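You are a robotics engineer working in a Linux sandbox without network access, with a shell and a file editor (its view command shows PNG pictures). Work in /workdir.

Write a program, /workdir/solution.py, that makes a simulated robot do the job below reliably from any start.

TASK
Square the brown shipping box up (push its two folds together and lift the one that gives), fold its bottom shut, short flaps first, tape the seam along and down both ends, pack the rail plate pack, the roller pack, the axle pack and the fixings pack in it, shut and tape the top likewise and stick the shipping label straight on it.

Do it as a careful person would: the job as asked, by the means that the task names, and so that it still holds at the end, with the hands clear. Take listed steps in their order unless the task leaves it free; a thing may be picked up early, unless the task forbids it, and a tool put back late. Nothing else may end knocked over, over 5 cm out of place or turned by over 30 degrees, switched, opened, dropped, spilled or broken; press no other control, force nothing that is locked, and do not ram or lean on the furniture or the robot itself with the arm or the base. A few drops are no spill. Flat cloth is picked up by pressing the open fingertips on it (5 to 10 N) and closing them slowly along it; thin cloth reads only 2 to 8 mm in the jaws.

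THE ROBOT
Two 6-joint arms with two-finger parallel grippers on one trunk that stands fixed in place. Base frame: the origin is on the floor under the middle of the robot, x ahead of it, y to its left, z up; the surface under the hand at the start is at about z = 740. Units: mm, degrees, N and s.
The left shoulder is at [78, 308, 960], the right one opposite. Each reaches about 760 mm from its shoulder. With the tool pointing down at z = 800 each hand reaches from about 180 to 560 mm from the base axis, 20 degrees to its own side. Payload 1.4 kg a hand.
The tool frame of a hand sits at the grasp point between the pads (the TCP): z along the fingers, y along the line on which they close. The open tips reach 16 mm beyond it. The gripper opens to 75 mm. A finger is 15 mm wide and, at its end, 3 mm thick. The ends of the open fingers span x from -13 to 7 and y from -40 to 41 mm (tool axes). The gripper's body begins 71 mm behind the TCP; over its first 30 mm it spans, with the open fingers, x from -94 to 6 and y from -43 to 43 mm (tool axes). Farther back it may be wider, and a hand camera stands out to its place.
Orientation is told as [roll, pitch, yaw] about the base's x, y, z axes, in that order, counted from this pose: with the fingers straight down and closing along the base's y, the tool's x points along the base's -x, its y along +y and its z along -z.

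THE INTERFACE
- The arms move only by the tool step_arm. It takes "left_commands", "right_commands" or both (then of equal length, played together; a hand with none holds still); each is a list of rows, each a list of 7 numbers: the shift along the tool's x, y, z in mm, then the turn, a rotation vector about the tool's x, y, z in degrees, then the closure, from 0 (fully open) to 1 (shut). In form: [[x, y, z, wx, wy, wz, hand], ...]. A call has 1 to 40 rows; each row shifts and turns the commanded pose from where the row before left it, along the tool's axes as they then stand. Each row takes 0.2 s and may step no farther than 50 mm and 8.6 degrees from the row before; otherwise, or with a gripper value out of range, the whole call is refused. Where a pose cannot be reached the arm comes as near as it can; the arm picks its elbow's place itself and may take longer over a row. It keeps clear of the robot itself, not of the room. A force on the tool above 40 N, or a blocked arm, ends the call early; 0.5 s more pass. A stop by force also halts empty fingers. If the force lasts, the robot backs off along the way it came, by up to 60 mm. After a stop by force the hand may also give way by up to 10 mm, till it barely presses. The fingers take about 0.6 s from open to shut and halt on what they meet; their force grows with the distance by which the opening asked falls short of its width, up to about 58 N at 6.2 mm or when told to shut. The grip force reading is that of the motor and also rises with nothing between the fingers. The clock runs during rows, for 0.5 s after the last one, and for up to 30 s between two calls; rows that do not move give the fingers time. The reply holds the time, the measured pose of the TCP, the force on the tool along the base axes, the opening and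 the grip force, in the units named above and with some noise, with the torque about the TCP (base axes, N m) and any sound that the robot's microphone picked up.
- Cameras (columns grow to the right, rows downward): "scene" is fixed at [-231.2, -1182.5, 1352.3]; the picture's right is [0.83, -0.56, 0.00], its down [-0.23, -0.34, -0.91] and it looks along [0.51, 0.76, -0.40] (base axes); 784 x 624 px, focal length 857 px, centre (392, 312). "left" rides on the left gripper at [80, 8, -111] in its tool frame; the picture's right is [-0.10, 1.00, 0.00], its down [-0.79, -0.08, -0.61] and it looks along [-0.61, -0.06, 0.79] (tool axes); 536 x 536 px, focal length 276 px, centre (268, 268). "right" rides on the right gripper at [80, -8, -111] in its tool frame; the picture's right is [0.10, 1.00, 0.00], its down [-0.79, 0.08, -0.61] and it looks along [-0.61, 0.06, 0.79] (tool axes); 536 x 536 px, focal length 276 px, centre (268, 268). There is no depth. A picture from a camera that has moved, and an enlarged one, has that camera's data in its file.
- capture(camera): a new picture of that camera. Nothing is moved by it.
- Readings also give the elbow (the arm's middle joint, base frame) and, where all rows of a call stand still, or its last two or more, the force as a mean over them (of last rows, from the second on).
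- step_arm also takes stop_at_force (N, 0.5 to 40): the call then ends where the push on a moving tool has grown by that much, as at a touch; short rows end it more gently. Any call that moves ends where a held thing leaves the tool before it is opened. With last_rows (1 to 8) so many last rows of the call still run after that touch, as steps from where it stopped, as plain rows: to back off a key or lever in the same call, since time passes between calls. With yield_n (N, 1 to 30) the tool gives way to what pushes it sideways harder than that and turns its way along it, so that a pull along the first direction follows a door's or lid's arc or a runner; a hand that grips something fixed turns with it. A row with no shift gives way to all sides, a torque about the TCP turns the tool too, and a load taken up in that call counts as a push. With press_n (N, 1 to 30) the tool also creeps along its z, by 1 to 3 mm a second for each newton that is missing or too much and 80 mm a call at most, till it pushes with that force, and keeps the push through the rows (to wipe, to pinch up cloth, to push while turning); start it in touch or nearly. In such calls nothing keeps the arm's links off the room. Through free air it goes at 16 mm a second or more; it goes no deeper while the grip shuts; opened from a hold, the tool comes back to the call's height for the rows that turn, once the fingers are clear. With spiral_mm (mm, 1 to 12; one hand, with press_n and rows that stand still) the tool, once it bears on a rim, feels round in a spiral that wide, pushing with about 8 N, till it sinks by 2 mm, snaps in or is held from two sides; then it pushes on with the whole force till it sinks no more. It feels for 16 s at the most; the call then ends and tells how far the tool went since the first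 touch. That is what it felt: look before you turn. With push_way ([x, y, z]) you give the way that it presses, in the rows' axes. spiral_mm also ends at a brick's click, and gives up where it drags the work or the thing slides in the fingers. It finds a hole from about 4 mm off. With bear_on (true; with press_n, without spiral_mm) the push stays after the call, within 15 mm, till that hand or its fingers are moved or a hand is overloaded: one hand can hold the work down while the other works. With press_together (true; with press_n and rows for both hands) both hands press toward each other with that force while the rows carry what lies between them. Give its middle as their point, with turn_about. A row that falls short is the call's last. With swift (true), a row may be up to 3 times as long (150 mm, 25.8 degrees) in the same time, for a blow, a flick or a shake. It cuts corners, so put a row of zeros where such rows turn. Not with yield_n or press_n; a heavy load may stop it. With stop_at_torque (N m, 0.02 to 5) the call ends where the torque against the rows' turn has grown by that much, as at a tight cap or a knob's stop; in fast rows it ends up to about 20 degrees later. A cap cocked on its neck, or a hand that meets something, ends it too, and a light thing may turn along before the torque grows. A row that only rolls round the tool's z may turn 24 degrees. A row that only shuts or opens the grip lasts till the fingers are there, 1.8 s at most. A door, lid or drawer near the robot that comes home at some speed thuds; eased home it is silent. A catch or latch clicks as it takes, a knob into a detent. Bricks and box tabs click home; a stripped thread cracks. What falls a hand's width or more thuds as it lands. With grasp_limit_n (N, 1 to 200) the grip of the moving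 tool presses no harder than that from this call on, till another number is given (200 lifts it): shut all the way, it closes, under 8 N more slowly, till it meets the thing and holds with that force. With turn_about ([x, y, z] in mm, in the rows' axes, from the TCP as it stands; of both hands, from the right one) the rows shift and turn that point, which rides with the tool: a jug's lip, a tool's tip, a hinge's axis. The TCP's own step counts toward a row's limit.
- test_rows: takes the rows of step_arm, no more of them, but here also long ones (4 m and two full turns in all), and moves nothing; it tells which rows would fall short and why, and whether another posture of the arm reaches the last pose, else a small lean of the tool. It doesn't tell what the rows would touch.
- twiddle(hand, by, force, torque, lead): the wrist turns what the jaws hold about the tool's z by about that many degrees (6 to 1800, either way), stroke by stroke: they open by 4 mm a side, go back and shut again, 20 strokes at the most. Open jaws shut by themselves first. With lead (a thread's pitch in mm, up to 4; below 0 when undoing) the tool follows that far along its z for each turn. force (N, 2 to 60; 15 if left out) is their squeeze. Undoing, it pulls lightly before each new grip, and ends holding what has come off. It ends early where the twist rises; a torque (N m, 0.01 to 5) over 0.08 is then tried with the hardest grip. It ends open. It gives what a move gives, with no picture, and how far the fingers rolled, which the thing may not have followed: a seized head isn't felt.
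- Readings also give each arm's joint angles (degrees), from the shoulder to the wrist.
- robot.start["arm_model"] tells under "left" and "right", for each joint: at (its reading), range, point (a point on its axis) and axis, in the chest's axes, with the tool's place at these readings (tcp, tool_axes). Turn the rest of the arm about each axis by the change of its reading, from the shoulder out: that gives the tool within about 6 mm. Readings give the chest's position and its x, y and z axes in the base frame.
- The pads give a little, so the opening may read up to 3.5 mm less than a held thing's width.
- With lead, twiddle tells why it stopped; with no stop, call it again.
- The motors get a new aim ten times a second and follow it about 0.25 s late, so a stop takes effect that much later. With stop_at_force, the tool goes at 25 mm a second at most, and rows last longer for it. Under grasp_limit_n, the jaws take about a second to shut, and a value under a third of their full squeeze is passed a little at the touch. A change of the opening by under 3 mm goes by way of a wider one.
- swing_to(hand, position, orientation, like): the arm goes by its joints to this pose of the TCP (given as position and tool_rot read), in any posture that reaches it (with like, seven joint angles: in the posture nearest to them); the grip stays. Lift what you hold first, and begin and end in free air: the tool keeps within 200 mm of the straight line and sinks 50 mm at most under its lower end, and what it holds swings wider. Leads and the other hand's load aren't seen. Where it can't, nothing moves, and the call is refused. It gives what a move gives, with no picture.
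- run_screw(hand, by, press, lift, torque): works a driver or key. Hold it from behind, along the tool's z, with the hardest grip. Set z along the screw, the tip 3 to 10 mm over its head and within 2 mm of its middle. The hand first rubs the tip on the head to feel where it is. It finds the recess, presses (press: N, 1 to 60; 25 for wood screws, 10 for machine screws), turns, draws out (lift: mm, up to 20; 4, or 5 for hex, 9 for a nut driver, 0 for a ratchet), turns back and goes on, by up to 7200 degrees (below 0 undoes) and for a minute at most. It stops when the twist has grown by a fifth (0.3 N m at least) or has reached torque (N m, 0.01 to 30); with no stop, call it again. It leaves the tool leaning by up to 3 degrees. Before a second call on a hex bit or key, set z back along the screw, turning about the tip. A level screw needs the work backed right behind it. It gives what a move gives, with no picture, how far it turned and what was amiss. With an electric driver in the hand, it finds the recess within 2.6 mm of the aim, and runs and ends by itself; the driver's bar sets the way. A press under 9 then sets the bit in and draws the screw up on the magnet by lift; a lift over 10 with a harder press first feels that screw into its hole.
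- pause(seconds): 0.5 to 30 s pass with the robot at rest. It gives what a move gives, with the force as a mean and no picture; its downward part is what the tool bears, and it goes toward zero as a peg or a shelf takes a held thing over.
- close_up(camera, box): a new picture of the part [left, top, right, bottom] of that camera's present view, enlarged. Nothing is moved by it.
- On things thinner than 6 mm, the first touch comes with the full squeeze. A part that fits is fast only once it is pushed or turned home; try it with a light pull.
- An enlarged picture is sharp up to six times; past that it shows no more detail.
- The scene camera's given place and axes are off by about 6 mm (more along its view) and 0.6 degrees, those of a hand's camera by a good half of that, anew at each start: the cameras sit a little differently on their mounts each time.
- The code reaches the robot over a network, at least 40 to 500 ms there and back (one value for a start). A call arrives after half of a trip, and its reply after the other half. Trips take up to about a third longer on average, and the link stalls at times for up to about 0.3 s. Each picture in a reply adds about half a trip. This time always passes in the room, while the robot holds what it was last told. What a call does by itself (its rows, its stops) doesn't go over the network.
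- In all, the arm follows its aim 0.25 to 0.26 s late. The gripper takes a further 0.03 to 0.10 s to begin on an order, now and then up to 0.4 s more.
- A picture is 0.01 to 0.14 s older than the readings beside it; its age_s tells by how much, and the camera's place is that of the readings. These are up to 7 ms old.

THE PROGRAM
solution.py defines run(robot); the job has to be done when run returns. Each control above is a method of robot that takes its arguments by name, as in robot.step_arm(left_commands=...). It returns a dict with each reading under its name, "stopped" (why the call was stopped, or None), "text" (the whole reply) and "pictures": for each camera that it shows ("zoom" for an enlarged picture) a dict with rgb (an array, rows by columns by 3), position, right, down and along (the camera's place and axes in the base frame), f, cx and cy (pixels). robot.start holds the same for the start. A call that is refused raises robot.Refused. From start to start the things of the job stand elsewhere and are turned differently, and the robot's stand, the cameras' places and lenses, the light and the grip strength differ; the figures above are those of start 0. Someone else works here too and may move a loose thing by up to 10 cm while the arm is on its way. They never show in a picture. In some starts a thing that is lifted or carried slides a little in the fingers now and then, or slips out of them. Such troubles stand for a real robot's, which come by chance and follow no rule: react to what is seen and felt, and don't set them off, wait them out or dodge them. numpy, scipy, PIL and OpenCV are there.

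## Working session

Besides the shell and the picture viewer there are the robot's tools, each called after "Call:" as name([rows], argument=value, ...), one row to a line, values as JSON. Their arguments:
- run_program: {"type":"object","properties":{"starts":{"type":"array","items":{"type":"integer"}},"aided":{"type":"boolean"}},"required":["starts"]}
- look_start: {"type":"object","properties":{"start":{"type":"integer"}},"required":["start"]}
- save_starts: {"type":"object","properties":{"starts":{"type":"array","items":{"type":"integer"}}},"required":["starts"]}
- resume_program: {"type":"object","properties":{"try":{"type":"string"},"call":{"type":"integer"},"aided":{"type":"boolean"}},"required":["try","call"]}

Start 0 reads:
time: 0.0
left_position: [287.2, 425.5, 1007.1]
left_tool_rot: [0.8, 0.0, 0.0]
left_wrist_force: [0.2, -0.5, 0.6]
left_wrist_torque: [0.04, 0.0, -0.01]
left_width: 75.0
left_finger_force: 0.1
left_joint angles: [-24.5, 5.8, 0.0, 92.3, 81.6, 90.7, -24.4]
left_elbow: [101.9, 319.0, 1223.1]
right_position: [324.9, -223.2, 956.0]
right_tool_rot: [0.1, 0.2, 0.0]
right_wrist_force: [-0.1, -0.1, 0.2]
right_wrist_torque: [0.02, -0.02, -0.01]
right_width: 75.0
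right_finger_force: 0.2
right_joint angles: [13.9, 10.5, 0.0, 98.6, 71.1, 89.8, 13.9]
right_elbow: [125.9, -284.0, 1220.2]
chest position: [0.2, -0.0, 960.1]
chest axes: [[1.0, -0.0004, 0.0], [0.0004, 1.0, 0.0], [0.0, 0.0, 1.0]]
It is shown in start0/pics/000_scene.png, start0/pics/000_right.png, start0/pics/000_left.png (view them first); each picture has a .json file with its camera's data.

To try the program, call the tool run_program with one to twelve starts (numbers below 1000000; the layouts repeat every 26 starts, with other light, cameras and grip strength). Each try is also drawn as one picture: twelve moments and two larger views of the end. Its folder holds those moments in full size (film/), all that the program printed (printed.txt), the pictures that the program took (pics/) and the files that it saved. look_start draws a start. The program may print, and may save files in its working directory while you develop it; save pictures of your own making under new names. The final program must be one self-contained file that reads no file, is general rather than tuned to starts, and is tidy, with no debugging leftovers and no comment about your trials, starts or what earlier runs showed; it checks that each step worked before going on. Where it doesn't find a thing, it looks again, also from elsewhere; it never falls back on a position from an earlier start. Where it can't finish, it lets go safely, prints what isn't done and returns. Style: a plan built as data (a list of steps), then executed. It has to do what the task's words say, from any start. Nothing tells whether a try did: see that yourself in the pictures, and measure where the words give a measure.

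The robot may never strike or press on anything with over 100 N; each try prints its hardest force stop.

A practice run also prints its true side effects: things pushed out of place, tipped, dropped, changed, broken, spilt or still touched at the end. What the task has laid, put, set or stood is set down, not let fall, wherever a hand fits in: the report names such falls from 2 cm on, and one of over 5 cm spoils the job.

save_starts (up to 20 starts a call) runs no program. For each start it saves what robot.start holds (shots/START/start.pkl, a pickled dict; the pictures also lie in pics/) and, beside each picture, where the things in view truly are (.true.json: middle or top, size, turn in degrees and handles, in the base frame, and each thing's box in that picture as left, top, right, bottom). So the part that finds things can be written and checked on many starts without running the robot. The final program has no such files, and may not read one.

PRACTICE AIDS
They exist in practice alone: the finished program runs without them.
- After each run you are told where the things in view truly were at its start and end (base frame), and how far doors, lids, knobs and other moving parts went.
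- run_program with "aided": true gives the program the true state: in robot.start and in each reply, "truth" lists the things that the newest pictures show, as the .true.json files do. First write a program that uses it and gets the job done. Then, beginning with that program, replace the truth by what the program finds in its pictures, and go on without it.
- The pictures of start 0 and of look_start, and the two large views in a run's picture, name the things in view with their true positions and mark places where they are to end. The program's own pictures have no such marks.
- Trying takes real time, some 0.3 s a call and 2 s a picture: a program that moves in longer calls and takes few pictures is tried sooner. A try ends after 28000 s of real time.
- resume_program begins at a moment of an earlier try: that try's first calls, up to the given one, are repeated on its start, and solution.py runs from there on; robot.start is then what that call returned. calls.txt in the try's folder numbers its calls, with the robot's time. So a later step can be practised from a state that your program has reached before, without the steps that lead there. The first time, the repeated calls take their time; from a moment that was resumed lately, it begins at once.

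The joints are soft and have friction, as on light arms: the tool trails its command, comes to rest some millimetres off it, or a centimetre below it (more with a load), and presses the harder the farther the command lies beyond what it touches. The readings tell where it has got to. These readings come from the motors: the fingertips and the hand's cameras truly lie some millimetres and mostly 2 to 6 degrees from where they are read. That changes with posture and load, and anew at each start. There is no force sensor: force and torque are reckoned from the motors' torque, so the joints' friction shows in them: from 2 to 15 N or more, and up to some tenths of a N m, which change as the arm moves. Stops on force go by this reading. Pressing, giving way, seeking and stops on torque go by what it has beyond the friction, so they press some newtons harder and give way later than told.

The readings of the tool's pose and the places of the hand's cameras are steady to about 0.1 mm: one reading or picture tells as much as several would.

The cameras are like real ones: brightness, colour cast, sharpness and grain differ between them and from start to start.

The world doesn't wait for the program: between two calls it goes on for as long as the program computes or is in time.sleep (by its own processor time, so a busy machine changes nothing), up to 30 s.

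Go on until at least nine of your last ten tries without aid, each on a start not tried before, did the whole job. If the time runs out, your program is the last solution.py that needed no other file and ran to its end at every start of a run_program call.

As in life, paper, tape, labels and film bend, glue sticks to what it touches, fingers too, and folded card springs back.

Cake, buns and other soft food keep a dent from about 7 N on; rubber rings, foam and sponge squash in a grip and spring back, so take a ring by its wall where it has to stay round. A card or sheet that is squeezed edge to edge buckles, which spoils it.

```bash
cd /workdir && ls -laR . | head -50 && cat start0/pics/*.json; nproc; free -g; python3 -V; pip list 2>/dev/null
```

```text
.:
total 16
drwxr-xr-x  4 agent agent 4096 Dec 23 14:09 .
drwxr-xr-x 22 root  root  4096 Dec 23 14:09 ..
drwxr-xr-x  2 agent agent 4096 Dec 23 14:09 pics
drwxr-xr-x  3 agent agent 4096 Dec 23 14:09 start0

./pics:
total 8
drwxr-xr-x 2 agent agent 4096 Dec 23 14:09 .
drwxr-xr-x 4 agent agent 4096 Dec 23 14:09 ..

./start0:
total 12
drwxr-xr-x 3 agent agent 4096 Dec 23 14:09 .
drwxr-xr-x 4 agent agent 4096 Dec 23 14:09 ..
drwxr-xr-x 2 agent agent 4096 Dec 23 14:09 pics

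./start0/pics:
total 1420
drwxr-xr-x 2 agent agent   4096 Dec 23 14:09 .
drwxr-xr-x 3 agent agent   4096 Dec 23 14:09 ..
-rw-r--r-- 1 agent agent    195 Jan  1  1970 000_left.json
-rw-r--r-- 1 agent agent 401068 Jan  1  1970 000_left.png
-rw-r--r-- 1 agent agent    194 Jan  1  1970 000_right.json
-rw-r--r-- 1 agent agent 410639 Jan  1  1970 000_right.png
-rw-r--r-- 1 agent agent    199 Jan  1  1970 000_scene.json
-rw-r--r-- 1 agent agent 615251 Jan  1  1970 000_scene.png
{"position": [206.6, 431.8, 1117.8], "right": [0.0962, 0.9952, 0.0135], "down": [0.7876, -0.0844, 0.6103], "along": [0.6086, -0.048, -0.792], "f": 276.5, "cx": 268.0, "cy": 268.0, "age_s": 0.051}{"position": [245.0, -231.3, 1066.6], "right": [-0.0972, 0.9952, 0.0032], "down": [0.79, 0.0752, 0.6084], "along": [0.6053, 0.0617, -0.7937], "f": 276.5, "cx": 268.0, "cy": 268.0, "age_s": 0.04}{"position": [-231.2, -1182.5, 1352.3], "right": [0.8289, -0.5594, 0.0], "down": [-0.2263, -0.3353, -0.9145], "along": [0.5116, 0.7581, -0.4045], "f": 857.2, "cx": 392.0, "cy": 312.0, "age_s": 0.051}2
               total        used        free      shared  buff/cache   available
Mem:               3           0           3           0           0           3
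Swap:              0           0           0
Python 3.13.15
```

View /workdir/start0/pics/000_scene.png

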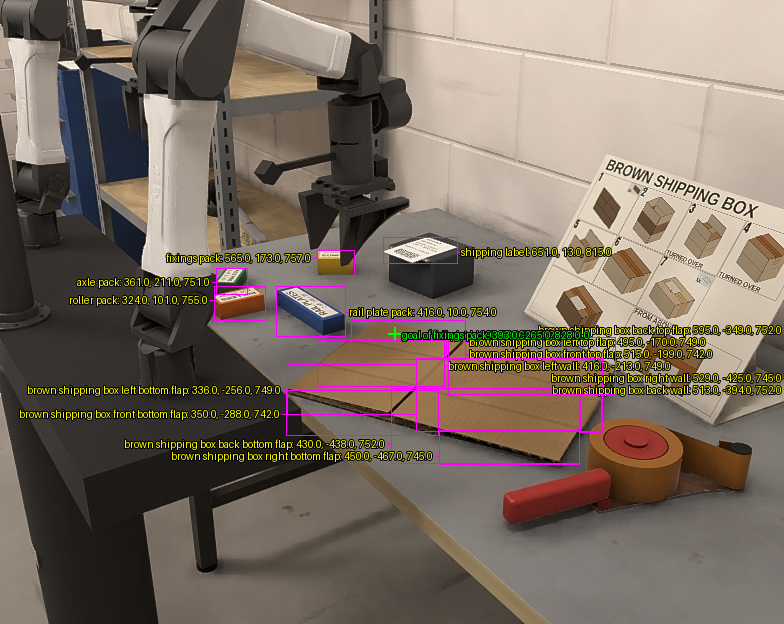

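View /workdir/start0/pics/000_right.png

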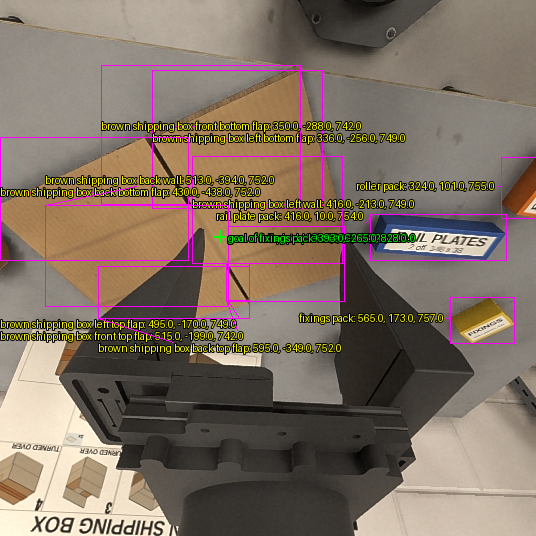

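View /workdir/start0/pics/000_left.png

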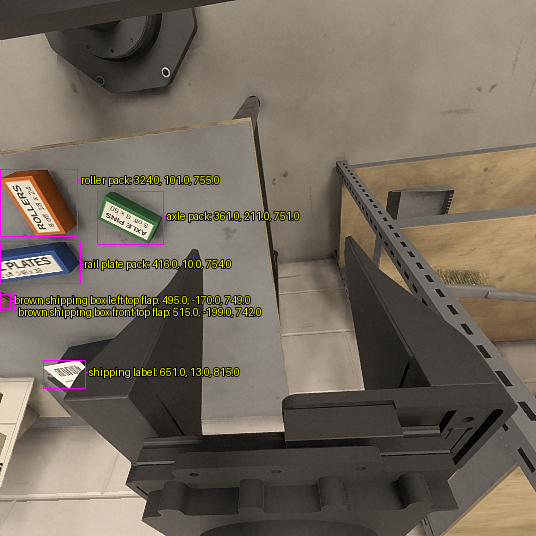

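Call:
save_starts(starts=[0,1,2,3,4,5,6,7,8,9,10,11,12,13,14,15,16,17,18,19])

```text
shots/0: start.pkl, pics/000_scene.true.json, pics/000_right.true.json, pics/000_left.true.json
shots/1: start.pkl, pics/000_scene.true.json, pics/000_right.true.json, pics/000_left.true.json
shots/2: start.pkl, pics/000_scene.true.json, pics/000_right.true.json, pics/000_left.true.json
shots/3: start.pkl, pics/000_scene.true.json, pics/000_right.true.json, pics/000_left.true.json
shots/4: start.pkl, pics/000_scene.true.json, pics/000_right.true.json, pics/000_left.true.json
shots/5: start.pkl, pics/000_scene.true.json, pics/000_right.true.json, pics/000_left.true.json
shots/6: start.pkl, pics/000_scene.true.json, pics/000_right.true.json, pics/000_left.true.json
shots/7: start.pkl, pics/000_scene.true.json, pics/000_right.true.json, pics/000_left.true.json
shots/8: start.pkl, pics/000_scene.true.json, pics/000_right.true.json, pics/000_left.true.json
shots/9: start.pkl, pics/000_scene.true.json, pics/000_right.true.json, pics/000_left.true.json
shots/10: start.pkl, pics/000_scene.true.json, pics/000_right.true.json, pics/000_left.true.json
shots/11: start.pkl, pics/000_scene.true.json, pics/000_right.true.json, pics/000_left.true.json
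shots/12: start.pkl, pics/000_scene.true.json, pics/000_right.true.json, pics/000_left.true.json
shots/13: start.pkl, pics/000_scene.true.json, pics/000_right.true.json, pics/000_left.true.json
shots/14: start.pkl, pics/000_scene.true.json, pics/000_right.true.json, pics/000_left.true.json
shots/15: start.pkl, pics/000_scene.true.json, pics/000_right.true.json, pics/000_left.true.json
shots/16: start.pkl, pics/000_scene.true.json, pics/000_right.true.json, pics/000_left.true.json
shots/17: start.pkl, pics/000_scene.true.json, pics/000_right.true.json, pics/000_left.true.json
shots/18: start.pkl, pics/000_scene.true.json, pics/000_right.true.json, pics/000_left.true.json
shots/19: start.pkl, pics/000_scene.true.json, pics/000_right.true.json, pics/000_left.true.json
```

Call:
save_starts(starts=[20,21,22,23,24,25,26,27])

```text
shots/20: start.pkl, pics/000_scene.true.json, pics/000_right.true.json, pics/000_left.true.json
shots/21: start.pkl, pics/000_scene.true.json, pics/000_right.true.json, pics/000_left.true.json
shots/22: start.pkl, pics/000_scene.true.json, pics/000_right.true.json, pics/000_left.true.json
shots/23: start.pkl, pics/000_scene.true.json, pics/000_right.true.json, pics/000_left.true.json
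shots/24: start.pkl, pics/000_scene.true.json, pics/000_right.true.json, pics/000_left.true.json
shots/25: start.pkl, pics/000_scene.true.json, pics/000_right.true.json, pics/000_left.true.json
shots/26: start.pkl, pics/000_scene.true.json, pics/000_right.true.json, pics/000_left.true.json
shots/27: start.pkl, pics/000_scene.true.json, pics/000_right.true.json, pics/000_left.true.json
```

```bash
cd /workdir && ls shots/0 shots/0/pics && python3 -c "
import json
for c in ['scene','right','left']:
    d=json.load(open(f'shots/0/pics/000_{c}.true.json'))
    print(c, type(d))
    if isinstance(d,dict):
        for k,v in d.items(): print(k, v)
    else:
        for v in d: print(v)
"
python3 -c "
import pickle
d=pickle.load(open('/workdir/shots/0/start.pkl','rb'))
for k,v in d.items():
    if k!='pictures': print(k, v)
print(d['pictures'].keys(), d['pictures']['scene'].keys())
"
python3 -c "
import numpy, scipy, cv2, PIL
print(numpy.__version__, scipy.__version__, cv2.__version__, PIL.__version__)
try:
    import matplotlib; print(matplotlib.__version__)
except Exception as e: print(e)
"; df -h /workdir
```

```text
shots/0:
pics
start.pkl

shots/0/pics:
000_left.json
000_left.png
000_left.true.json
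000_right.json
000_right.png
000_right.true.json
000_scene.json
000_scene.png
000_scene.true.json
scene <class 'dict'>
time_s 0.0
things [{'name': 'rail plate pack', 'centre': [416.0, 10.0, 754.0], 'size': [155.0, 43.0, 28.0], 'yaw': 92.0, 'tilt': 0, 'foot_top_z': [740.0, 768.0], 'box': [276, 286, 345, 336]}, {'name': 'brown shipping box inside', 'top': [393.0, -265.0, 828.0], 'size': [228.0, 158.0], 'yaw': -62.0}, {'name': 'roller pack', 'centre': [324.0, 101.0, 755.0], 'size': [82.0, 44.0, 30.0], 'yaw': 178.0, 'tilt': 0, 'foot_top_z': [740.0, 770.0], 'box': [214, 286, 265, 320]}, {'name': 'axle pack', 'centre': [361.0, 211.0, 751.0], 'size': [74.0, 40.0, 22.0], 'yaw': -130.0, 'tilt': 0, 'foot_top_z': [740.0, 762.0], 'box': [216, 268, 247, 294]}, {'name': 'fixings pack', 'centre': [565.0, 173.0, 757.0], 'size': [70.0, 46.0, 34.0], 'yaw': 147.0, 'tilt': 0, 'foot_top_z': [740.0, 774.0], 'box': [317, 250, 354, 275]}, {'name': 'shipping label', 'centre': [651.0, 13.0, 815.0], 'size': [76.0, 114.0, 0.0], 'yaw': -81.0, 'tilt': 0, 'foot_top_z': [814.0, 816.0], 'box': [383, 237, 457, 263]}, {'name': 'brown shipping box left bottom flap', 'centre': [336.0, -256.0, 749.0], 'handles': [[319.0, -296.0, 750.0]], 'moves': 'turns', 'axis': [0.47, -0.88, 0.03], 'pivot': [375.0, -235.0, 749.0], 'now': 0.0, 'shut_open': [90.0, 0.0], 'box': [287, 364, 416, 414]}, {'name': 'brown shipping box front bottom flap', 'centre': [350.0, -288.0, 742.0], 'handles': [[301.0, -270.0, 742.0]], 'moves': 'turns', 'axis': [-0.47, 0.88, 0.0], 'pivot': [388.0, -268.0, 742.0], 'now': 0.0, 'shut_open': [90.0, 0.0], 'box': [286, 390, 438, 435]}, {'name': 'brown shipping box left wall', 'centre': [416.0, -213.0, 749.0], 'moves': 'turns', 'axis': [-0.88, -0.47, 0.0], 'pivot': [456.0, -288.0, 750.0], 'now': 2.0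, 'shut_open': [90.0, 0.0], 'box': [317, 340, 444, 386]}, {'name': 'brown shipping box left top flap', 'centre': [495.0, -170.0, 749.0], 'handles': [[526.0, -154.0, 749.0]], 'moves': 'turns', 'axis': [-0.47, 0.88, -0.03], 'pivot': [457.0, -191.0, 749.0], 'now': 0.0, 'shut_open': [90.0, 0.0], 'box': [351, 320, 465, 359]}, {'name': 'brown shipping box front top flap', 'centre': [515.0, -199.0, 742.0], 'handles': [[546.0, -183.0, 742.0]], 'moves': 'turns', 'axis': [0.47, -0.88, 0.0], 'pivot': [477.0, -220.0, 742.0], 'now': 0.0, 'shut_open': [90.0, 0.0], 'box': [446, 341, 465, 358]}, {'name': 'brown shipping box back bottom flap', 'centre': [430.0, -438.0, 752.0], 'handles': [[418.0, -489.0, 752.0]], 'moves': 'turns', 'axis': [0.47, -0.88, 0.0], 'pivot': [468.0, -418.0, 752.0], 'now': 0.0, 'shut_open': [90.0, 0.0], 'box': [391, 388, 579, 463]}, {'name': 'brown shipping box back wall', 'centre': [513.0, -394.0, 752.0], 'moves': 'turns', 'axis': [-0.88, -0.47, 0.0], 'pivot': [570.0, -499.0, 750.0], 'now': 178.0, 'shut_open': [90.0, 0.0], 'box': [416, 358, 602, 431]}, {'name': 'brown shipping box right bottom flap', 'centre': [450.0, -467.0, 745.0], 'handles': [[407.0, -459.0, 744.0]], 'moves': 'turns', 'axis': [-0.47, 0.88, -0.03], 'pivot': [488.0, -447.0, 745.0], 'now': -0.0, 'shut_open': [90.0, 0.0], 'box': [439, 430, 579, 464]}, {'name': 'brown shipping box right wall', 'centre': [529.0, -425.0, 745.0], 'moves': 'turns', 'axis': [-0.88, -0.47, 0.0], 'pivot': [489.0, -350.0, 743.0], 'now': 2.0, 'shut_open': [90.0, 0.0], 'box': [580, 399, 601, 432]}, {'name': 'brown shipping box back top flap', 'centre': [595.0, -349.0, 752.0], 'handles': [[626.0, -333.0, 752.0]], 'moves': 'turns', 'axis': [-0.47, 0.88, 0.0], 'pivot': [557.0, -370.0, 752.0], 'now': 0.0, 'shut_open': [90.0, 0.0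], 'box': [448, 337, 615, 394]}]
right <class 'dict'>
time_s 0.0
things [{'name': 'rail plate pack', 'centre': [416.0, 10.0, 754.0], 'size': [155.0, 43.0, 28.0], 'yaw': 92.0, 'tilt': 0, 'foot_top_z': [740.0, 768.0], 'box': [370, 214, 506, 260]}, {'name': 'brown shipping box inside', 'top': [393.0, -265.0, 828.0], 'size': [228.0, 158.0], 'yaw': -62.0}, {'name': 'roller pack', 'centre': [324.0, 101.0, 755.0], 'size': [82.0, 44.0, 30.0], 'yaw': 178.0, 'tilt': 0, 'foot_top_z': [740.0, 770.0], 'box': [501, 157, 536, 218]}, {'name': 'axle pack', 'centre': [361.0, 211.0, 751.0], 'size': [74.0, 40.0, 22.0], 'yaw': -130.0, 'tilt': 0, 'foot_top_z': [740.0, 762.0]}, {'name': 'fixings pack', 'centre': [565.0, 173.0, 757.0], 'size': [70.0, 46.0, 34.0], 'yaw': 147.0, 'tilt': 0, 'foot_top_z': [740.0, 774.0], 'box': [450, 297, 514, 343]}, {'name': 'shipping label', 'centre': [651.0, 13.0, 815.0], 'size': [76.0, 114.0, 0.0], 'yaw': -81.0, 'tilt': 0, 'foot_top_z': [814.0, 816.0]}, {'name': 'brown shipping box left bottom flap', 'centre': [336.0, -256.0, 749.0], 'handles': [[319.0, -296.0, 750.0]], 'moves': 'turns', 'axis': [0.47, -0.88, 0.03], 'pivot': [375.0, -235.0, 749.0], 'now': 0.0, 'shut_open': [90.0, 0.0], 'box': [152, 70, 322, 208]}, {'name': 'brown shipping box front bottom flap', 'centre': [350.0, -288.0, 742.0], 'handles': [[301.0, -270.0, 742.0]], 'moves': 'turns', 'axis': [-0.47, 0.88, 0.0], 'pivot': [388.0, -268.0, 742.0], 'now': 0.0, 'shut_open': [90.0, 0.0], 'box': [101, 65, 300, 204]}, {'name': 'brown shipping box left wall', 'centre': [416.0, -213.0, 749.0], 'moves': 'turns', 'axis': [-0.88, -0.47, 0.0], 'pivot': [456.0, -288.0, 750.0], 'now': 2.0, 'shut_open': [90.0, 0.0], 'box': [192, 156, 342, 263]}, {'name': 'brown shipping box left top flap', 'centre': [495.0, -170.0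, 749.0], 'handles': [[526.0, -154.0, 749.0]], 'moves': 'turns', 'axis': [-0.47, 0.88, -0.03], 'pivot': [457.0, -191.0, 749.0], 'now': 0.0, 'shut_open': [90.0, 0.0], 'box': [228, 226, 344, 301]}, {'name': 'brown shipping box front top flap', 'centre': [515.0, -199.0, 742.0], 'handles': [[546.0, -183.0, 742.0]], 'moves': 'turns', 'axis': [0.47, -0.88, 0.0], 'pivot': [477.0, -220.0, 742.0], 'now': 0.0, 'shut_open': [90.0, 0.0], 'box': [226, 263, 249, 300]}, {'name': 'brown shipping box back bottom flap', 'centre': [430.0, -438.0, 752.0], 'handles': [[418.0, -489.0, 752.0]], 'moves': 'turns', 'axis': [0.47, -0.88, 0.0], 'pivot': [468.0, -418.0, 752.0], 'now': 0.0, 'shut_open': [90.0, 0.0], 'box': [0, 137, 188, 260]}, {'name': 'brown shipping box back wall', 'centre': [513.0, -394.0, 752.0], 'moves': 'turns', 'axis': [-0.88, -0.47, 0.0], 'pivot': [570.0, -499.0, 750.0], 'now': 178.0, 'shut_open': [90.0, 0.0], 'box': [45, 205, 228, 306]}, {'name': 'brown shipping box right bottom flap', 'centre': [450.0, -467.0, 745.0], 'handles': [[407.0, -459.0, 744.0]], 'moves': 'turns', 'axis': [-0.47, 0.88, -0.03], 'pivot': [488.0, -447.0, 745.0], 'now': -0.0, 'shut_open': [90.0, 0.0]}, {'name': 'brown shipping box right wall', 'centre': [529.0, -425.0, 745.0], 'moves': 'turns', 'axis': [-0.88, -0.47, 0.0], 'pivot': [489.0, -350.0, 743.0], 'now': 2.0, 'shut_open': [90.0, 0.0]}, {'name': 'brown shipping box back top flap', 'centre': [595.0, -349.0, 752.0], 'handles': [[626.0, -333.0, 752.0]], 'moves': 'turns', 'axis': [-0.47, 0.88, 0.0], 'pivot': [557.0, -370.0, 752.0], 'now': 0.0, 'shut_open': [90.0, 0.0], 'box': [98, 266, 249, 318]}]
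left <class 'dict'>
time_s 0.0
things [{'name': 'rail plate pack', 'centre': [416.0, 10.0, 754.0], 'size': [155.0, 43.0, 28.0], 'yaw': 92.0, 'tilt': 0, 'foot_top_z': [740.0, 768.0], 'box': [0, 241, 80, 283]}, {'name': 'brown shipping box inside', 'top': [393.0, -265.0, 828.0], 'size': [228.0, 158.0], 'yaw': -62.0}, {'name': 'roller pack', 'centre': [324.0, 101.0, 755.0], 'size': [82.0, 44.0, 30.0], 'yaw': 178.0, 'tilt': 0, 'foot_top_z': [740.0, 770.0], 'box': [0, 169, 77, 236]}, {'name': 'axle pack', 'centre': [361.0, 211.0, 751.0], 'size': [74.0, 40.0, 22.0], 'yaw': -130.0, 'tilt': 0, 'foot_top_z': [740.0, 762.0], 'box': [97, 191, 163, 244]}, {'name': 'fixings pack', 'centre': [565.0, 173.0, 757.0], 'size': [70.0, 46.0, 34.0], 'yaw': 147.0, 'tilt': 0, 'foot_top_z': [740.0, 774.0]}, {'name': 'shipping label', 'centre': [651.0, 13.0, 815.0], 'size': [76.0, 114.0, 0.0], 'yaw': -81.0, 'tilt': 0, 'foot_top_z': [814.0, 816.0], 'box': [43, 360, 85, 388]}, {'name': 'brown shipping box left bottom flap', 'centre': [336.0, -256.0, 749.0], 'handles': [[319.0, -296.0, 750.0]], 'moves': 'turns', 'axis': [0.47, -0.88, 0.03], 'pivot': [375.0, -235.0, 749.0], 'now': 0.0, 'shut_open': [90.0, 0.0]}, {'name': 'brown shipping box front bottom flap', 'centre': [350.0, -288.0, 742.0], 'handles': [[301.0, -270.0, 742.0]], 'moves': 'turns', 'axis': [-0.47, 0.88, 0.0], 'pivot': [388.0, -268.0, 742.0], 'now': 0.0, 'shut_open': [90.0, 0.0]}, {'name': 'brown shipping box left wall', 'centre': [416.0, -213.0, 749.0], 'moves': 'turns', 'axis': [-0.88, -0.47, 0.0], 'pivot': [456.0, -288.0, 750.0], 'now': 2.0, 'shut_open': [90.0, 0.0]}, {'name': 'brown shipping box left top flap', 'centre': [495.0, -170.0, 749.0], 'handles': [[526.0, -154.0, 749.0]], 'moves': 'turns', 'axis': [-0.47, 0.88, -0.03], 'pivot':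 [457.0, -191.0, 749.0], 'now': 0.0, 'shut_open': [90.0, 0.0], 'box': [0, 294, 10, 308]}, {'name': 'brown shipping box front top flap', 'centre': [515.0, -199.0, 742.0], 'handles': [[546.0, -183.0, 742.0]], 'moves': 'turns', 'axis': [0.47, -0.88, 0.0], 'pivot': [477.0, -220.0, 742.0], 'now': 0.0, 'shut_open': [90.0, 0.0], 'box': [0, 291, 14, 311]}, {'name': 'brown shipping box back bottom flap', 'centre': [430.0, -438.0, 752.0], 'handles': [[418.0, -489.0, 752.0]], 'moves': 'turns', 'axis': [0.47, -0.88, 0.0], 'pivot': [468.0, -418.0, 752.0], 'now': 0.0, 'shut_open': [90.0, 0.0]}, {'name': 'brown shipping box back wall', 'centre': [513.0, -394.0, 752.0], 'moves': 'turns', 'axis': [-0.88, -0.47, 0.0], 'pivot': [570.0, -499.0, 750.0], 'now': 178.0, 'shut_open': [90.0, 0.0]}, {'name': 'brown shipping box right bottom flap', 'centre': [450.0, -467.0, 745.0], 'handles': [[407.0, -459.0, 744.0]], 'moves': 'turns', 'axis': [-0.47, 0.88, -0.03], 'pivot': [488.0, -447.0, 745.0], 'now': -0.0, 'shut_open': [90.0, 0.0]}, {'name': 'brown shipping box right wall', 'centre': [529.0, -425.0, 745.0], 'moves': 'turns', 'axis': [-0.88, -0.47, 0.0], 'pivot': [489.0, -350.0, 743.0], 'now': 2.0, 'shut_open': [90.0, 0.0]}, {'name': 'brown shipping box back top flap', 'centre': [595.0, -349.0, 752.0], 'handles': [[626.0, -333.0, 752.0]], 'moves': 'turns', 'axis': [-0.47, 0.88, 0.0], 'pivot': [557.0, -370.0, 752.0], 'now': 0.0, 'shut_open': [90.0, 0.0]}]
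stopped None
text time: 0.0
left_position: [287.2, 425.5, 1007.1]
left_tool_rot: [0.8, 0.0, 0.0]
left_wrist_force: [0.2, -0.5, 0.6]
left_wrist_torque: [0.04, 0.0, -0.01]
left_width: 75.0
left_finger_force: 0.1
left_joint angles: [-24.5, 5.8, 0.0, 92.3, 81.6, 90.7, -24.4]
left_elbow: [101.9, 319.0, 1223.1]
right_position: [324.9, -223.2, 956.0]
right_tool_rot: [0.1, 0.2, 0.0]
right_wrist_force: [-0.1, -0.1, 0.2]
right_wrist_torque: [0.02, -0.02, -0.01]
right_width: 75.0
right_finger_force: 0.2
right_joint angles: [13.9, 10.5, 0.0, 98.6, 71.1, 89.8, 13.9]
right_elbow: [125.9, -284.0, 1220.2]
chest position: [0.2, -0.0, 960.1]
chest axes: [[1.0, -0.0004, 0.0], [0.0004, 1.0, 0.0], [0.0, 0.0, 1.0]]
time 0.0
left_position [287.2, 425.5, 1007.1]
left_tool_rot [0.8, 0.0, 0.0]
left_wrist_force [0.2, -0.5, 0.6]
left_wrist_torque [0.04, 0.0, -0.01]
left_width 75.0
left_finger_force 0.1
left_joint angles [-24.5, 5.8, 0.0, 92.3, 81.6, 90.7, -24.4]
left_elbow [101.9, 319.0, 1223.1]
right_position [324.9, -223.2, 956.0]
right_tool_rot [0.1, 0.2, 0.0]
right_wrist_force [-0.1, -0.1, 0.2]
right_wrist_torque [0.02, -0.02, -0.01]
right_width 75.0
right_finger_force 0.2
right_joint angles [13.9, 10.5, 0.0, 98.6, 71.1, 89.8, 13.9]
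right_elbow [125.9, -284.0, 1220.2]
chest position [0.2, -0.0, 960.1]
chest axes [[1.0, -0.0004, 0.0], [0.0004, 1.0, 0.0], [0.0, 0.0, 1.0]]
arm_model {'left': {'at': [-24.49, 5.77, 0.0, 92.35, 81.56, 90.69, -24.43], 'range': [[-148.0, 173.0], [-88.0, 118.0], [0.0, 0.0], [2.0, 175.0], [-88.0, 88.0], [2.0, 178.0], [-118.0, 118.0]], 'point': [[60.0, 300.0, -40.9], [78.2, 308.3, 0.0], [78.2, 308.3, 0.0], [102.4, 319.3, 262.7], [330.8, 423.3, 287.5], [367.1, 439.9, 213.7], [331.2, 424.0, 178.2]], 'axis': [[0.0, 0.0, -1.0], [-0.4146, 0.91, 0.0], [0.0, 0.0, 0.0], [-0.4146, 0.91, 0.0], [-0.4146, 0.91, 0.0], [0.91, 0.4146, 0.0057], [-0.0002, -0.0133, 0.9999]], 'slides': [False, False, False, False, False, False, False], 'tcp': [287.2, 425.7, 47.2], 'tool_axes': [[-1.0, -0.0011, -0.0003], [-0.0011, 0.9999, 0.0133], [0.0002, 0.0133, -0.9999]]}, 'right': {'at': [13.85, 10.5, 0.0, 98.6, 71.09, 89.82, 13.88], 'range': [[-148.0, 173.0], [-88.0, 118.0], [0.0, 0.0], [2.0, 175.0], [-88.0, 88.0], [2.0, 178.0], [-118.0, 118.0]], 'point': [[60.0, -300.0, -40.9], [79.4, -295.2, 0.0], [79.4, -295.2, 0.0], [126.1, -283.7, 259.6], [369.9, -223.5, 236.1], [408.1, -214.2, 162.0], [369.6, -223.5, 126.8]], 'axis': [[0.0, 0.0, 1.0], [-0.2394, 0.9709, 0.0], [0.0, 0.0, 0.0], [-0.2394, 0.9709, 0.0], [-0.2394, 0.9709, 0.0], [-0.9709, -0.2394, 0.0033], [-0.004, 0.0023, -1.0]], 'slides': [False, False, False, False, False, False, False], 'tcp': [325.1, -223.2, -4.0], 'tool_axes': [[-1.0, 0.0004, 0.004], [0.0004, 1.0, 0.0023], [-0.004, 0.0023, -1.0]]}}
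dict_keys(['scene', 'right', 'left']) dict_keys(['position', 'right', 'down', 'along', 'f', 'cx', 'cy', 'age_s', 'rgb'])
2.3.5 1.16.1 4.12.0 12.3.0
No module named 'matplotlib'
Filesystem      Size  Used Avail Use% Mounted on
/dev/vda        252G  1.5G   80G   2% /
```

View /workdir/shots/0/pics/000_scene.png

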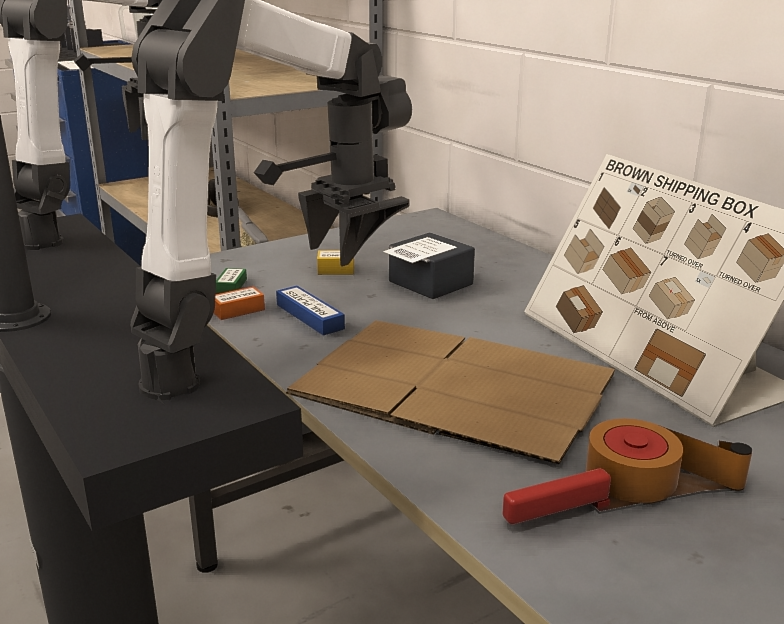

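```bash
cd /workdir && mkdir -p dev tmp && cat > dev/montage.py <<'EOF'
import sys, cv2, numpy as np
def montage(files, out, cols=3, w=520, labels=None):
    ims=[]
    for i,f in enumerate(files):
        im=cv2.imread(f) if isinstance(f,str) else f
        s=w/im.shape[1]
        im=cv2.resize(im,(w,int(round(im.shape[0]*s))),interpolation=cv2.INTER_AREA if s<1 else cv2.INTER_CUBIC)
        t=labels[i] if labels else (f.split('/')[-1] if isinstance(f,str) else str(i))
        cv2.putText(im,t,(4,16),cv2.FONT_HERSHEY_SIMPLEX,0.5,(0,0,0),3)
        cv2.putText(im,t,(4,16),cv2.FONT_HERSHEY_SIMPLEX,0.5,(0,255,255),1)
        ims.append(im)
    h=max(i.shape[0] for i in ims)
    ims=[np.pad(i,((0,h-i.shape[0]),(0,0),(0,0))) for i in ims]
    while len(ims)%cols: ims.append(np.zeros_like(ims[0]))
    rows=[np.hstack(ims[i:i+cols]) for i in range(0,len(ims),cols)]
    cv2.imwrite(out,np.vstack(rows))
if __name__=='__main__':
    montage(sys.argv[4:],sys.argv[1],int(sys.argv[2]),int(sys.argv[3]))
EOF
python3 -c "
import sys; sys.path.insert(0,'dev')
from montage import *
montage([f'shots/{i}/pics/000_scene.png' for i in range(1,13)],'tmp/m1.png',4,480,[str(i) for i in range(1,13)])
montage([f'shots/{i}/pics/000_scene.png' for i in range(13,28)],'tmp/m2.png',4,480,[str(i) for i in range(13,28)])
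"
python3 - <<'EOF'
import json,pickle,numpy as np
for i in range(28):
    d=pickle.load(open(f'/workdir/shots/{i}/start.pkl','rb'))
    th={}
    for c in ['scene','left','right']:
        for t in json.load(open(f'/workdir/shots/{i}/pics/000_{c}.true.json'))['things']: th[t['name']]=t
    s=d['pictures']['scene']
    print(i,'cam',s['position'],np.round(s['along'],2),s['f'],'chest',d['chest position'],'L',d['left_position'],'R',d['right_position'], round(d['pictures']['left']['f']))
    print('   ',' '.join(f"{n.split()[0]}{[int(x) for x in t['centre']]}{[int(x) for x in t['size']]}{int(t['yaw'])}" for n,t in th.items() if 'size' in t and 'centre' in t))
    print('   ',th.get('brown shipping box inside'), [n for n in th if 'brown' not in n and 'pack' not in n])
EOF
```

```text
0 cam [ -231.2 -1182.5  1352.3] [ 0.51  0.76 -0.4 ] 857.2 chest [0.2, -0.0, 960.1] L [287.2, 425.5, 1007.1] R [324.9, -223.2, 956.0] 276
    rail[416, 10, 754][155, 43, 28]92 roller[324, 101, 755][82, 44, 30]178 axle[361, 211, 751][74, 40, 22]-130 fixings[565, 173, 757][70, 46, 34]147 shipping[651, 13, 815][76, 114, 0]-81
    {'name': 'brown shipping box inside', 'top': [393.0, -265.0, 828.0], 'size': [228.0, 158.0], 'yaw': -62.0} ['shipping label']
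1 cam [   8.4 -814.3 1190.6] [ 0.58  0.7  -0.43] 777.1 chest [0.1, -0.1, 960.1] L [260.2, 88.8, 1014.6] R [356.9, -168.2, 955.6] 276
    brown[423, -149, 742][240, 101, 4]-66 rail[363, 20, 754][155, 43, 28]-1 roller[373, 118, 755][82, 44, 30]-116 axle[506, 112, 751][74, 40, 22]-135 fixings[469, 275, 757][70, 46, 34]101 shipping[623, 0, 815][76, 114, 0]-60
    {'name': 'brown shipping box inside', 'top': [382.0, -167.0, 828.0], 'size': [228.0, 158.0], 'yaw': -66.0} ['shipping label']
2 cam [  34.1 -847.2 1077. ] [ 0.49  0.82 -0.28] 778.8 chest [-0.0, -0.1, 960.0] L [303.6, 139.5, 1005.2] R [307.3, -129.4, 995.5] 276
    brown[428, -150, 742][240, 101, 4]-75 rail[421, 72, 754][155, 43, 28]174 roller[397, 161, 755][82, 44, 30]19 axle[502, 164, 751][74, 40, 22]88 fixings[419, 299, 757][70, 46, 34]63 shipping[655, 160, 815][76, 114, 0]-70
    {'name': 'brown shipping box inside', 'top': [385.0, -162.0, 828.0], 'size': [228.0, 158.0], 'yaw': -75.0} ['shipping label']
3 cam [ -60.1 -821.7 1281.5] [ 0.48  0.7  -0.53] 734.7 chest [-0.1, 0.0, 960.0] L [306.9, 132.9, 1010.9] R [350.6, -180.8, 955.2] 276
    brown[355, -178, 742][240, 101, 4]-64 rail[306, 54, 754][155, 43, 28]5 roller[380, 291, 755][82, 44, 30]10 axle[373, 153, 751][74, 40, 22]159 fixings[564, 251, 757][70, 46, 34]-46 shipping[518, 55, 815][76, 114, 0]-70
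    {'name': 'brown shipping box inside', 'top': [315.0, -198.0, 828.0], 'size': [228.0, 158.0], 'yaw': -64.0} ['shipping label']
4 cam [ 113.6 -106.1 1802.7] [ 0.17  0.14 -0.97] 654.1 chest [-0.0, -0.1, 960.1] L [348.1, 189.1, 955.7] R [304.1, -137.8, 993.0] 276
    brown[342, -117, 742][240, 101, 4]-86 rail[355, 59, 754][155, 43, 28]6 roller[234, 142, 755][82, 44, 30]167 axle[237, 275, 751][74, 40, 22]-145 fixings[346, 243, 757][70, 46, 34]150 shipping[496, 199, 815][76, 114, 0]-91 label[522, 198, 777][120, 118, 75]-91
    {'name': 'brown shipping box inside', 'top': [297.0, -120.0, 828.0], 'size': [228.0, 158.0], 'yaw': -86.0} ['shipping label', 'label feeder']
5 cam [ -151.9 -1213.3  1223.5] [ 0.42  0.85 -0.31] 857.2 chest [-0.0, -0.1, 960.0] L [291.6, 417.7, 978.1] R [341.1, -199.0, 954.8] 276
    rail[358, -52, 754][155, 43, 28]3 roller[463, 91, 755][82, 44, 30]62 axle[310, 47, 751][74, 40, 22]154 fixings[288, 204, 757][70, 46, 34]114 shipping[554, 93, 815][76, 114, 0]-93
    {'name': 'brown shipping box inside', 'top': [381.0, -218.0, 828.0], 'size': [228.0, 158.0], 'yaw': -90.0} ['shipping label']
6 cam [  -92.9 -1582.1  1345.8] [ 0.38  0.87 -0.31] 857.2 chest [-0.1, -0.1, 960.0] L [286.4, 427.5, 952.9] R [291.5, -164.0, 990.3] 276
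    rail[488, -43, 754][155, 43, 28]-8 roller[476, 213, 755][82, 44, 30]67 axle[557, 86, 751][74, 40, 22]163 fixings[449, 74, 757][70, 46, 34]-143 shipping[670, 20, 815][76, 114, 0]-90
    {'name': 'brown shipping box inside', 'top': [450.0, -215.0, 828.0], 'size': [228.0, 158.0], 'yaw': -90.0} ['shipping label']
7 cam [ 305.7 -972.9 1263.9] [ 0.12  0.85 -0.52] 723.7 chest [-0.1, 0.1, 959.9] L [294.0, 409.4, 953.4] R [330.2, -214.4, 956.0] 276
    brown[364, -220, 742][240, 101, 4]-69 rail[393, 31, 754][155, 43, 28]88 roller[429, 211, 755][82, 44, 30]-3 axle[494, -21, 751][74, 40, 22]89 fixings[303, 26, 757][70, 46, 34]63 shipping[566, 98, 815][76, 114, 0]-91
    {'name': 'brown shipping box inside', 'top': [322.0, -236.0, 828.0], 'size': [228.0, 158.0], 'yaw': -69.0} ['shipping label']
8 cam [ 137.9 -936.4 1265.4] [ 0.35  0.77 -0.53] 722.3 chest [-0.1, -0.0, 960.2] L [292.3, 411.4, 953.5] R [327.2, -215.7, 975.9] 276
    rail[313, 127, 754][155, 43, 28]159 roller[460, 74, 755][82, 44, 30]-85 axle[342, -18, 751][74, 40, 22]143 fixings[447, 243, 757][70, 46, 34]100 shipping[559, 5, 815][76, 114, 0]-98
    {'name': 'brown shipping box inside', 'top': [360.0, -248.0, 828.0], 'size': [228.0, 158.0], 'yaw': -83.0} ['shipping label']
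9 cam [  19.8 -836.7 1212.5] [ 0.53  0.71 -0.47] 725.0 chest [-0.1, 0.1, 960.2] L [282.7, 434.6, 985.7] R [330.4, -215.8, 982.0] 276
    rail[460, -20, 754][155, 43, 28]-4 roller[585, 134, 755][82, 44, 30]-162 axle[452, 89, 751][74, 40, 22]93 fixings[461, 212, 757][70, 46, 34]152 shipping[619, -20, 815][76, 114, 0]-58
    {'name': 'brown shipping box inside', 'top': [393.0, -196.0, 828.0], 'size': [228.0, 158.0], 'yaw': -100.0} ['shipping label']
10 cam [ 161.4 -870.  1245.6] [ 0.26  0.86 -0.44] 638.7 chest [-0.0, -0.1, 960.0] L [334.7, 210.0, 955.0] R [322.6, -83.0, 955.4] 276
    brown[447, -71, 742][240, 101, 4]-100 rail[502, 234, 754][155, 43, 28]-9 roller[292, 145, 755][82, 44, 30]153 axle[253, 15, 751][74, 40, 22]-91 fixings[340, 296, 757][70, 46, 34]-12 shipping[570, 120, 815][76, 114, 0]-90
    {'name': 'brown shipping box inside', 'top': [403.0, -63.0, 828.0], 'size': [228.0, 158.0], 'yaw': -100.0} ['shipping label']
11 cam [ 155.5 -811.9 1225.3] [ 0.39  0.79 -0.47] 672.6 chest [0.1, -0.1, 960.2] L [265.3, 461.2, 1011.1] R [254.1, -93.2, 1010.8] 276
    brown[517, -124, 742][240, 101, 4]-94 rail[622, 241, 754][155, 43, 28]12 roller[427, 121, 755][82, 44, 30]-127 axle[571, 65, 751][74, 40, 22]122 fixings[465, 229, 757][70, 46, 34]130 shipping[728, 0, 815][76, 114, 0]-64
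    {'name': 'brown shipping box inside', 'top': [472.0, -122.0, 828.0], 'size': [228.0, 158.0], 'yaw': -94.0} ['shipping label']
12 cam [-427.8  831.6 1387.3] [ 0.63 -0.66 -0.4 ] 857.2 chest [0.1, -0.1, 960.2] L [291.5, 416.6, 985.1] R [327.5, -219.9, 955.7] 276
    brown[452, -286, 742][240, 101, 4]-84 rail[352, 151, 754][155, 43, 28]-126 roller[374, -76, 755][82, 44, 30]-114 axle[467, 166, 751][74, 40, 22]61 fixings[565, 219, 757][70, 46, 34]138 shipping[509, 27, 815][76, 114, 0]-92 label[535, 26, 777][120, 118, 75]-92
    {'name': 'brown shipping box inside', 'top': [408.0, -290.0, 828.0], 'size': [228.0, 158.0], 'yaw': -84.0} ['shipping label', 'label feeder']
13 cam [   2.8  740.8 1170.7] [ 0.53 -0.75 -0.4 ] 857.2 chest [0.1, 0.0, 960.0] L [303.7, 137.8, 1019.9] R [324.1, -77.2, 954.4] 276
    brown[482, -98, 742][240, 101, 4]-105 rail[492, 109, 754][155, 43, 28]-1 roller[410, 210, 755][82, 44, 30]-82 axle[548, 333, 751][74, 40, 22]0 fixings[445, 373, 757][70, 46, 34]117 shipping[688, 111, 815][76, 114, 0]-94
    {'name': 'brown shipping box inside', 'top': [439.0, -86.0, 828.0], 'size': [228.0, 158.0], 'yaw': -105.0} ['shipping label']
14 cam [  29.4 -813.6 1242.9] [ 0.48  0.74 -0.47] 642.5 chest [-0.0, -0.2, 959.9] L [305.4, 136.6, 1001.9] R [357.5, -166.9, 954.5] 276
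    brown[495, -165, 742][240, 101, 4]-90 rail[437, -3, 754][155, 43, 28]-173 roller[385, 73, 755][82, 44, 30]-167 axle[592, 191, 751][74, 40, 22]-78 fixings[385, 225, 757][70, 46, 34]149 shipping[670, 70, 815][76, 114, 0]-90
    {'name': 'brown shipping box inside', 'top': [450.0, -165.0, 828.0], 'size': [228.0, 158.0], 'yaw': -90.0} ['shipping label']
15 cam [ 460.5  832.9 1186.4] [ 0.03 -0.93 -0.38] 724.9 chest [-0.0, 0.0, 960.0] L [348.8, 186.2, 956.5] R [353.8, -171.2, 955.7] 276
    rail[569, 78, 754][155, 43, 28]4 roller[471, 159, 755][82, 44, 30]-2 axle[487, 263, 751][74, 40, 22]147 fixings[581, 176, 757][70, 46, 34]175 shipping[743, 169, 815][76, 114, 0]-89 red[543, -501, 769][307, 125, 58]12
    {'name': 'brown shipping box inside', 'top': [478.0, -85.0, 828.0], 'size': [228.0, 158.0], 'yaw': -96.0} ['shipping label', 'red tape gun']
16 cam [ -71.2 -850.4 1155.3] [ 0.58  0.72 -0.38] 610.9 chest [0.0, -0.1, 960.1] L [289.2, 421.9, 991.5] R [319.1, -231.9, 955.1] 276
    rail[424, -34, 754][155, 43, 28]-174 roller[506, 88, 755][82, 44, 30]-36 axle[391, 187, 751][74, 40, 22]179 fixings[651, 176, 757][70, 46, 34]95 shipping[669, -29, 815][76, 114, 0]-125
    {'name': 'brown shipping box inside', 'top': [377.0, -229.0, 828.0], 'size': [228.0, 158.0], 'yaw': -76.0} ['shipping label']
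17 cam [  56.  -796.9 1170.1] [ 0.5   0.77 -0.39] 686.4 chest [-0.2, 0.2, 960.1] L [258.5, 465.0, 1013.6] R [303.9, -136.1, 1005.8] 276
    brown[499, -127, 742][240, 101, 4]-83 rail[566, 79, 754][155, 43, 28]-166 roller[503, 189, 755][82, 44, 30]-130 axle[515, 297, 751][74, 40, 22]-52 fixings[619, 277, 757][70, 46, 34]107 shipping[726, 42, 815][76, 114, 0]-83
    {'name': 'brown shipping box inside', 'top': [454.0, -133.0, 828.0], 'size': [228.0, 158.0], 'yaw': -83.0} ['shipping label']
18 cam [  46.2 -834.3 1246.2] [ 0.38  0.77 -0.51] 668.3 chest [0.0, -0.2, 960.0] L [283.5, 437.1, 954.1] R [295.8, -155.5, 1006.4] 276
    rail[295, 25, 754][155, 43, 28]0 roller[456, 224, 755][82, 44, 30]56 axle[543, -68, 751][74, 40, 22]-125 fixings[317, 204, 757][70, 46, 34]149 shipping[520, 70, 815][76, 114, 0]-90
    {'name': 'brown shipping box inside', 'top': [300.0, -165.0, 828.0], 'size': [228.0, 158.0], 'yaw': -90.0} ['shipping label']
19 cam [  36.2 -838.7 1164.4] [ 0.55  0.75 -0.38] 763.4 chest [-0.0, -0.1, 960.2] L [359.6, 166.2, 954.5] R [306.8, -129.3, 954.7] 276
    brown[495, -165, 742][240, 101, 4]-90 rail[466, 56, 754][155, 43, 28]-139 roller[584, 218, 755][82, 44, 30]150 axle[428, 258, 751][74, 40, 22]18 fixings[353, 27, 757][70, 46, 34]-92 shipping[670, 70, 815][76, 114, 0]-90
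    {'name': 'brown shipping box inside', 'top': [450.0, -165.0, 828.0], 'size': [228.0, 158.0], 'yaw': -90.0} ['shipping label']
20 cam [  65.6 -897.9 1204.2] [ 0.54  0.74 -0.41] 733.4 chest [0.0, -0.0, 960.0] L [285.4, 427.8, 954.0] R [289.6, -165.7, 979.1] 276
    rail[435, -27, 754][155, 43, 28]-176 roller[408, 117, 755][82, 44, 30]-87 axle[668, 134, 751][74, 40, 22]-26 fixings[505, 78, 757][70, 46, 34]142 shipping[692, -60, 815][76, 114, 0]-91
    {'name': 'brown shipping box inside', 'top': [468.0, -197.0, 828.0], 'size': [228.0, 158.0], 'yaw': -91.0} ['shipping label']
21 cam [ 227.8 -862.  1127.3] [ 0.33  0.87 -0.36] 719.7 chest [0.0, 0.2, 960.1] L [321.0, 530.5, 956.2] R [262.5, -77.8, 989.7] 276
    brown[483, -123, 742][240, 101, 4]-63 rail[451, 241, 754][155, 43, 28]-11 roller[717, 240, 755][82, 44, 30]-25 axle[542, 134, 751][74, 40, 22]-54 fixings[421, 83, 757][70, 46, 34]36 shipping[693, 100, 815][76, 114, 0]-100
    {'name': 'brown shipping box inside', 'top': [443.0, -144.0, 828.0], 'size': [228.0, 158.0], 'yaw': -63.0} ['shipping label']
22 cam [ -94.2 -775.1 1194.1] [ 0.6   0.68 -0.42] 653.1 chest [0.0, -0.1, 959.9] L [286.9, 429.1, 1005.1] R [320.4, -230.5, 977.1] 276
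    rail[376, -24, 754][155, 43, 28]-6 roller[578, 153, 755][82, 44, 30]-130 axle[437, 210, 751][74, 40, 22]-28 fixings[311, 151, 757][70, 46, 34]-132 shipping[620, 20, 815][76, 114, 0]-90
    {'name': 'brown shipping box inside', 'top': [400.0, -215.0, 828.0], 'size': [228.0, 158.0], 'yaw': -90.0} ['shipping label']
23 cam [  245.6 -1016.1  1129. ] [ 0.2   0.9  -0.38] 778.3 chest [0.2, 0.0, 959.9] L [302.5, 391.4, 952.8] R [281.8, -276.2, 988.6] 276
    rail[459, 122, 754][155, 43, 28]1 roller[395, -57, 755][82, 44, 30]72 axle[635, -212, 751][74, 40, 22]-79 fixings[374, 208, 757][70, 46, 34]175 shipping[521, 4, 815][76, 114, 0]-87
    {'name': 'brown shipping box inside', 'top': [326.0, -260.0, 828.0], 'size': [228.0, 158.0], 'yaw': -83.0} ['shipping label']
24 cam [ -50.3 -841.3 1118.5] [ 0.59  0.74 -0.33] 787.0 chest [0.1, 0.1, 960.2] L [278.1, 443.8, 954.1] R [351.8, -177.6, 954.6] 276
    rail[432, 3, 754][155, 43, 28]6 roller[521, 268, 755][82, 44, 30]-154 axle[486, 103, 751][74, 40, 22]-82 fixings[405, 198, 757][70, 46, 34]130 shipping[624, 65, 815][76, 114, 0]-84
    {'name': 'brown shipping box inside', 'top': [351.0, -189.0, 828.0], 'size': [228.0, 158.0], 'yaw': -72.0} ['shipping label']
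25 cam [  -10.9 -1631.6  1424. ] [ 0.26  0.9  -0.36] 857.2 chest [0.0, 0.1, 959.9] L [290.7, 414.7, 953.5] R [287.9, -169.8, 1015.5] 276
    rail[345, -25, 754][155, 43, 28]0 roller[312, 68, 755][82, 44, 30]-3 axle[482, 81, 751][74, 40, 22]-14 fixings[341, 200, 757][70, 46, 34]5 shipping[570, 20, 815][76, 114, 0]-90
    {'name': 'brown shipping box inside', 'top': [350.0, -215.0, 828.0], 'size': [228.0, 158.0], 'yaw': -90.0} ['shipping label']
26 cam [ 173.7 -989.6 1253.6] [ 0.33  0.81 -0.49] 664.2 chest [-0.1, 0.1, 959.9] L [287.8, 425.8, 1016.7] R [284.0, -176.1, 990.9] 276
    brown[432, -244, 742][240, 101, 4]-62 rail[416, 10, 754][155, 43, 28]92 roller[324, 101, 755][82, 44, 30]178 axle[361, 211, 751][74, 40, 22]-130 fixings[565, 173, 757][70, 46, 34]147 shipping[651, 13, 815][76, 114, 0]-81
    {'name': 'brown shipping box inside', 'top': [393.0, -265.0, 828.0], 'size': [228.0, 158.0], 'yaw': -62.0} ['shipping label']
27 cam [    4.1 -1177.9  1268.7] [ 0.41  0.84 -0.36] 857.2 chest [-0.0, -0.1, 960.2] L [271.3, 451.6, 955.4] R [288.8, -167.0, 1019.5] 276
    rail[363, 20, 754][155, 43, 28]-1 roller[373, 118, 755][82, 44, 30]-116 axle[506, 112, 751][74, 40, 22]-135 fixings[469, 275, 757][70, 46, 34]101 shipping[623, 0, 815][76, 114, 0]-60
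    {'name': 'brown shipping box inside', 'top': [382.0, -167.0, 828.0], 'size': [228.0, 158.0], 'yaw': -66.0} ['shipping label']
```

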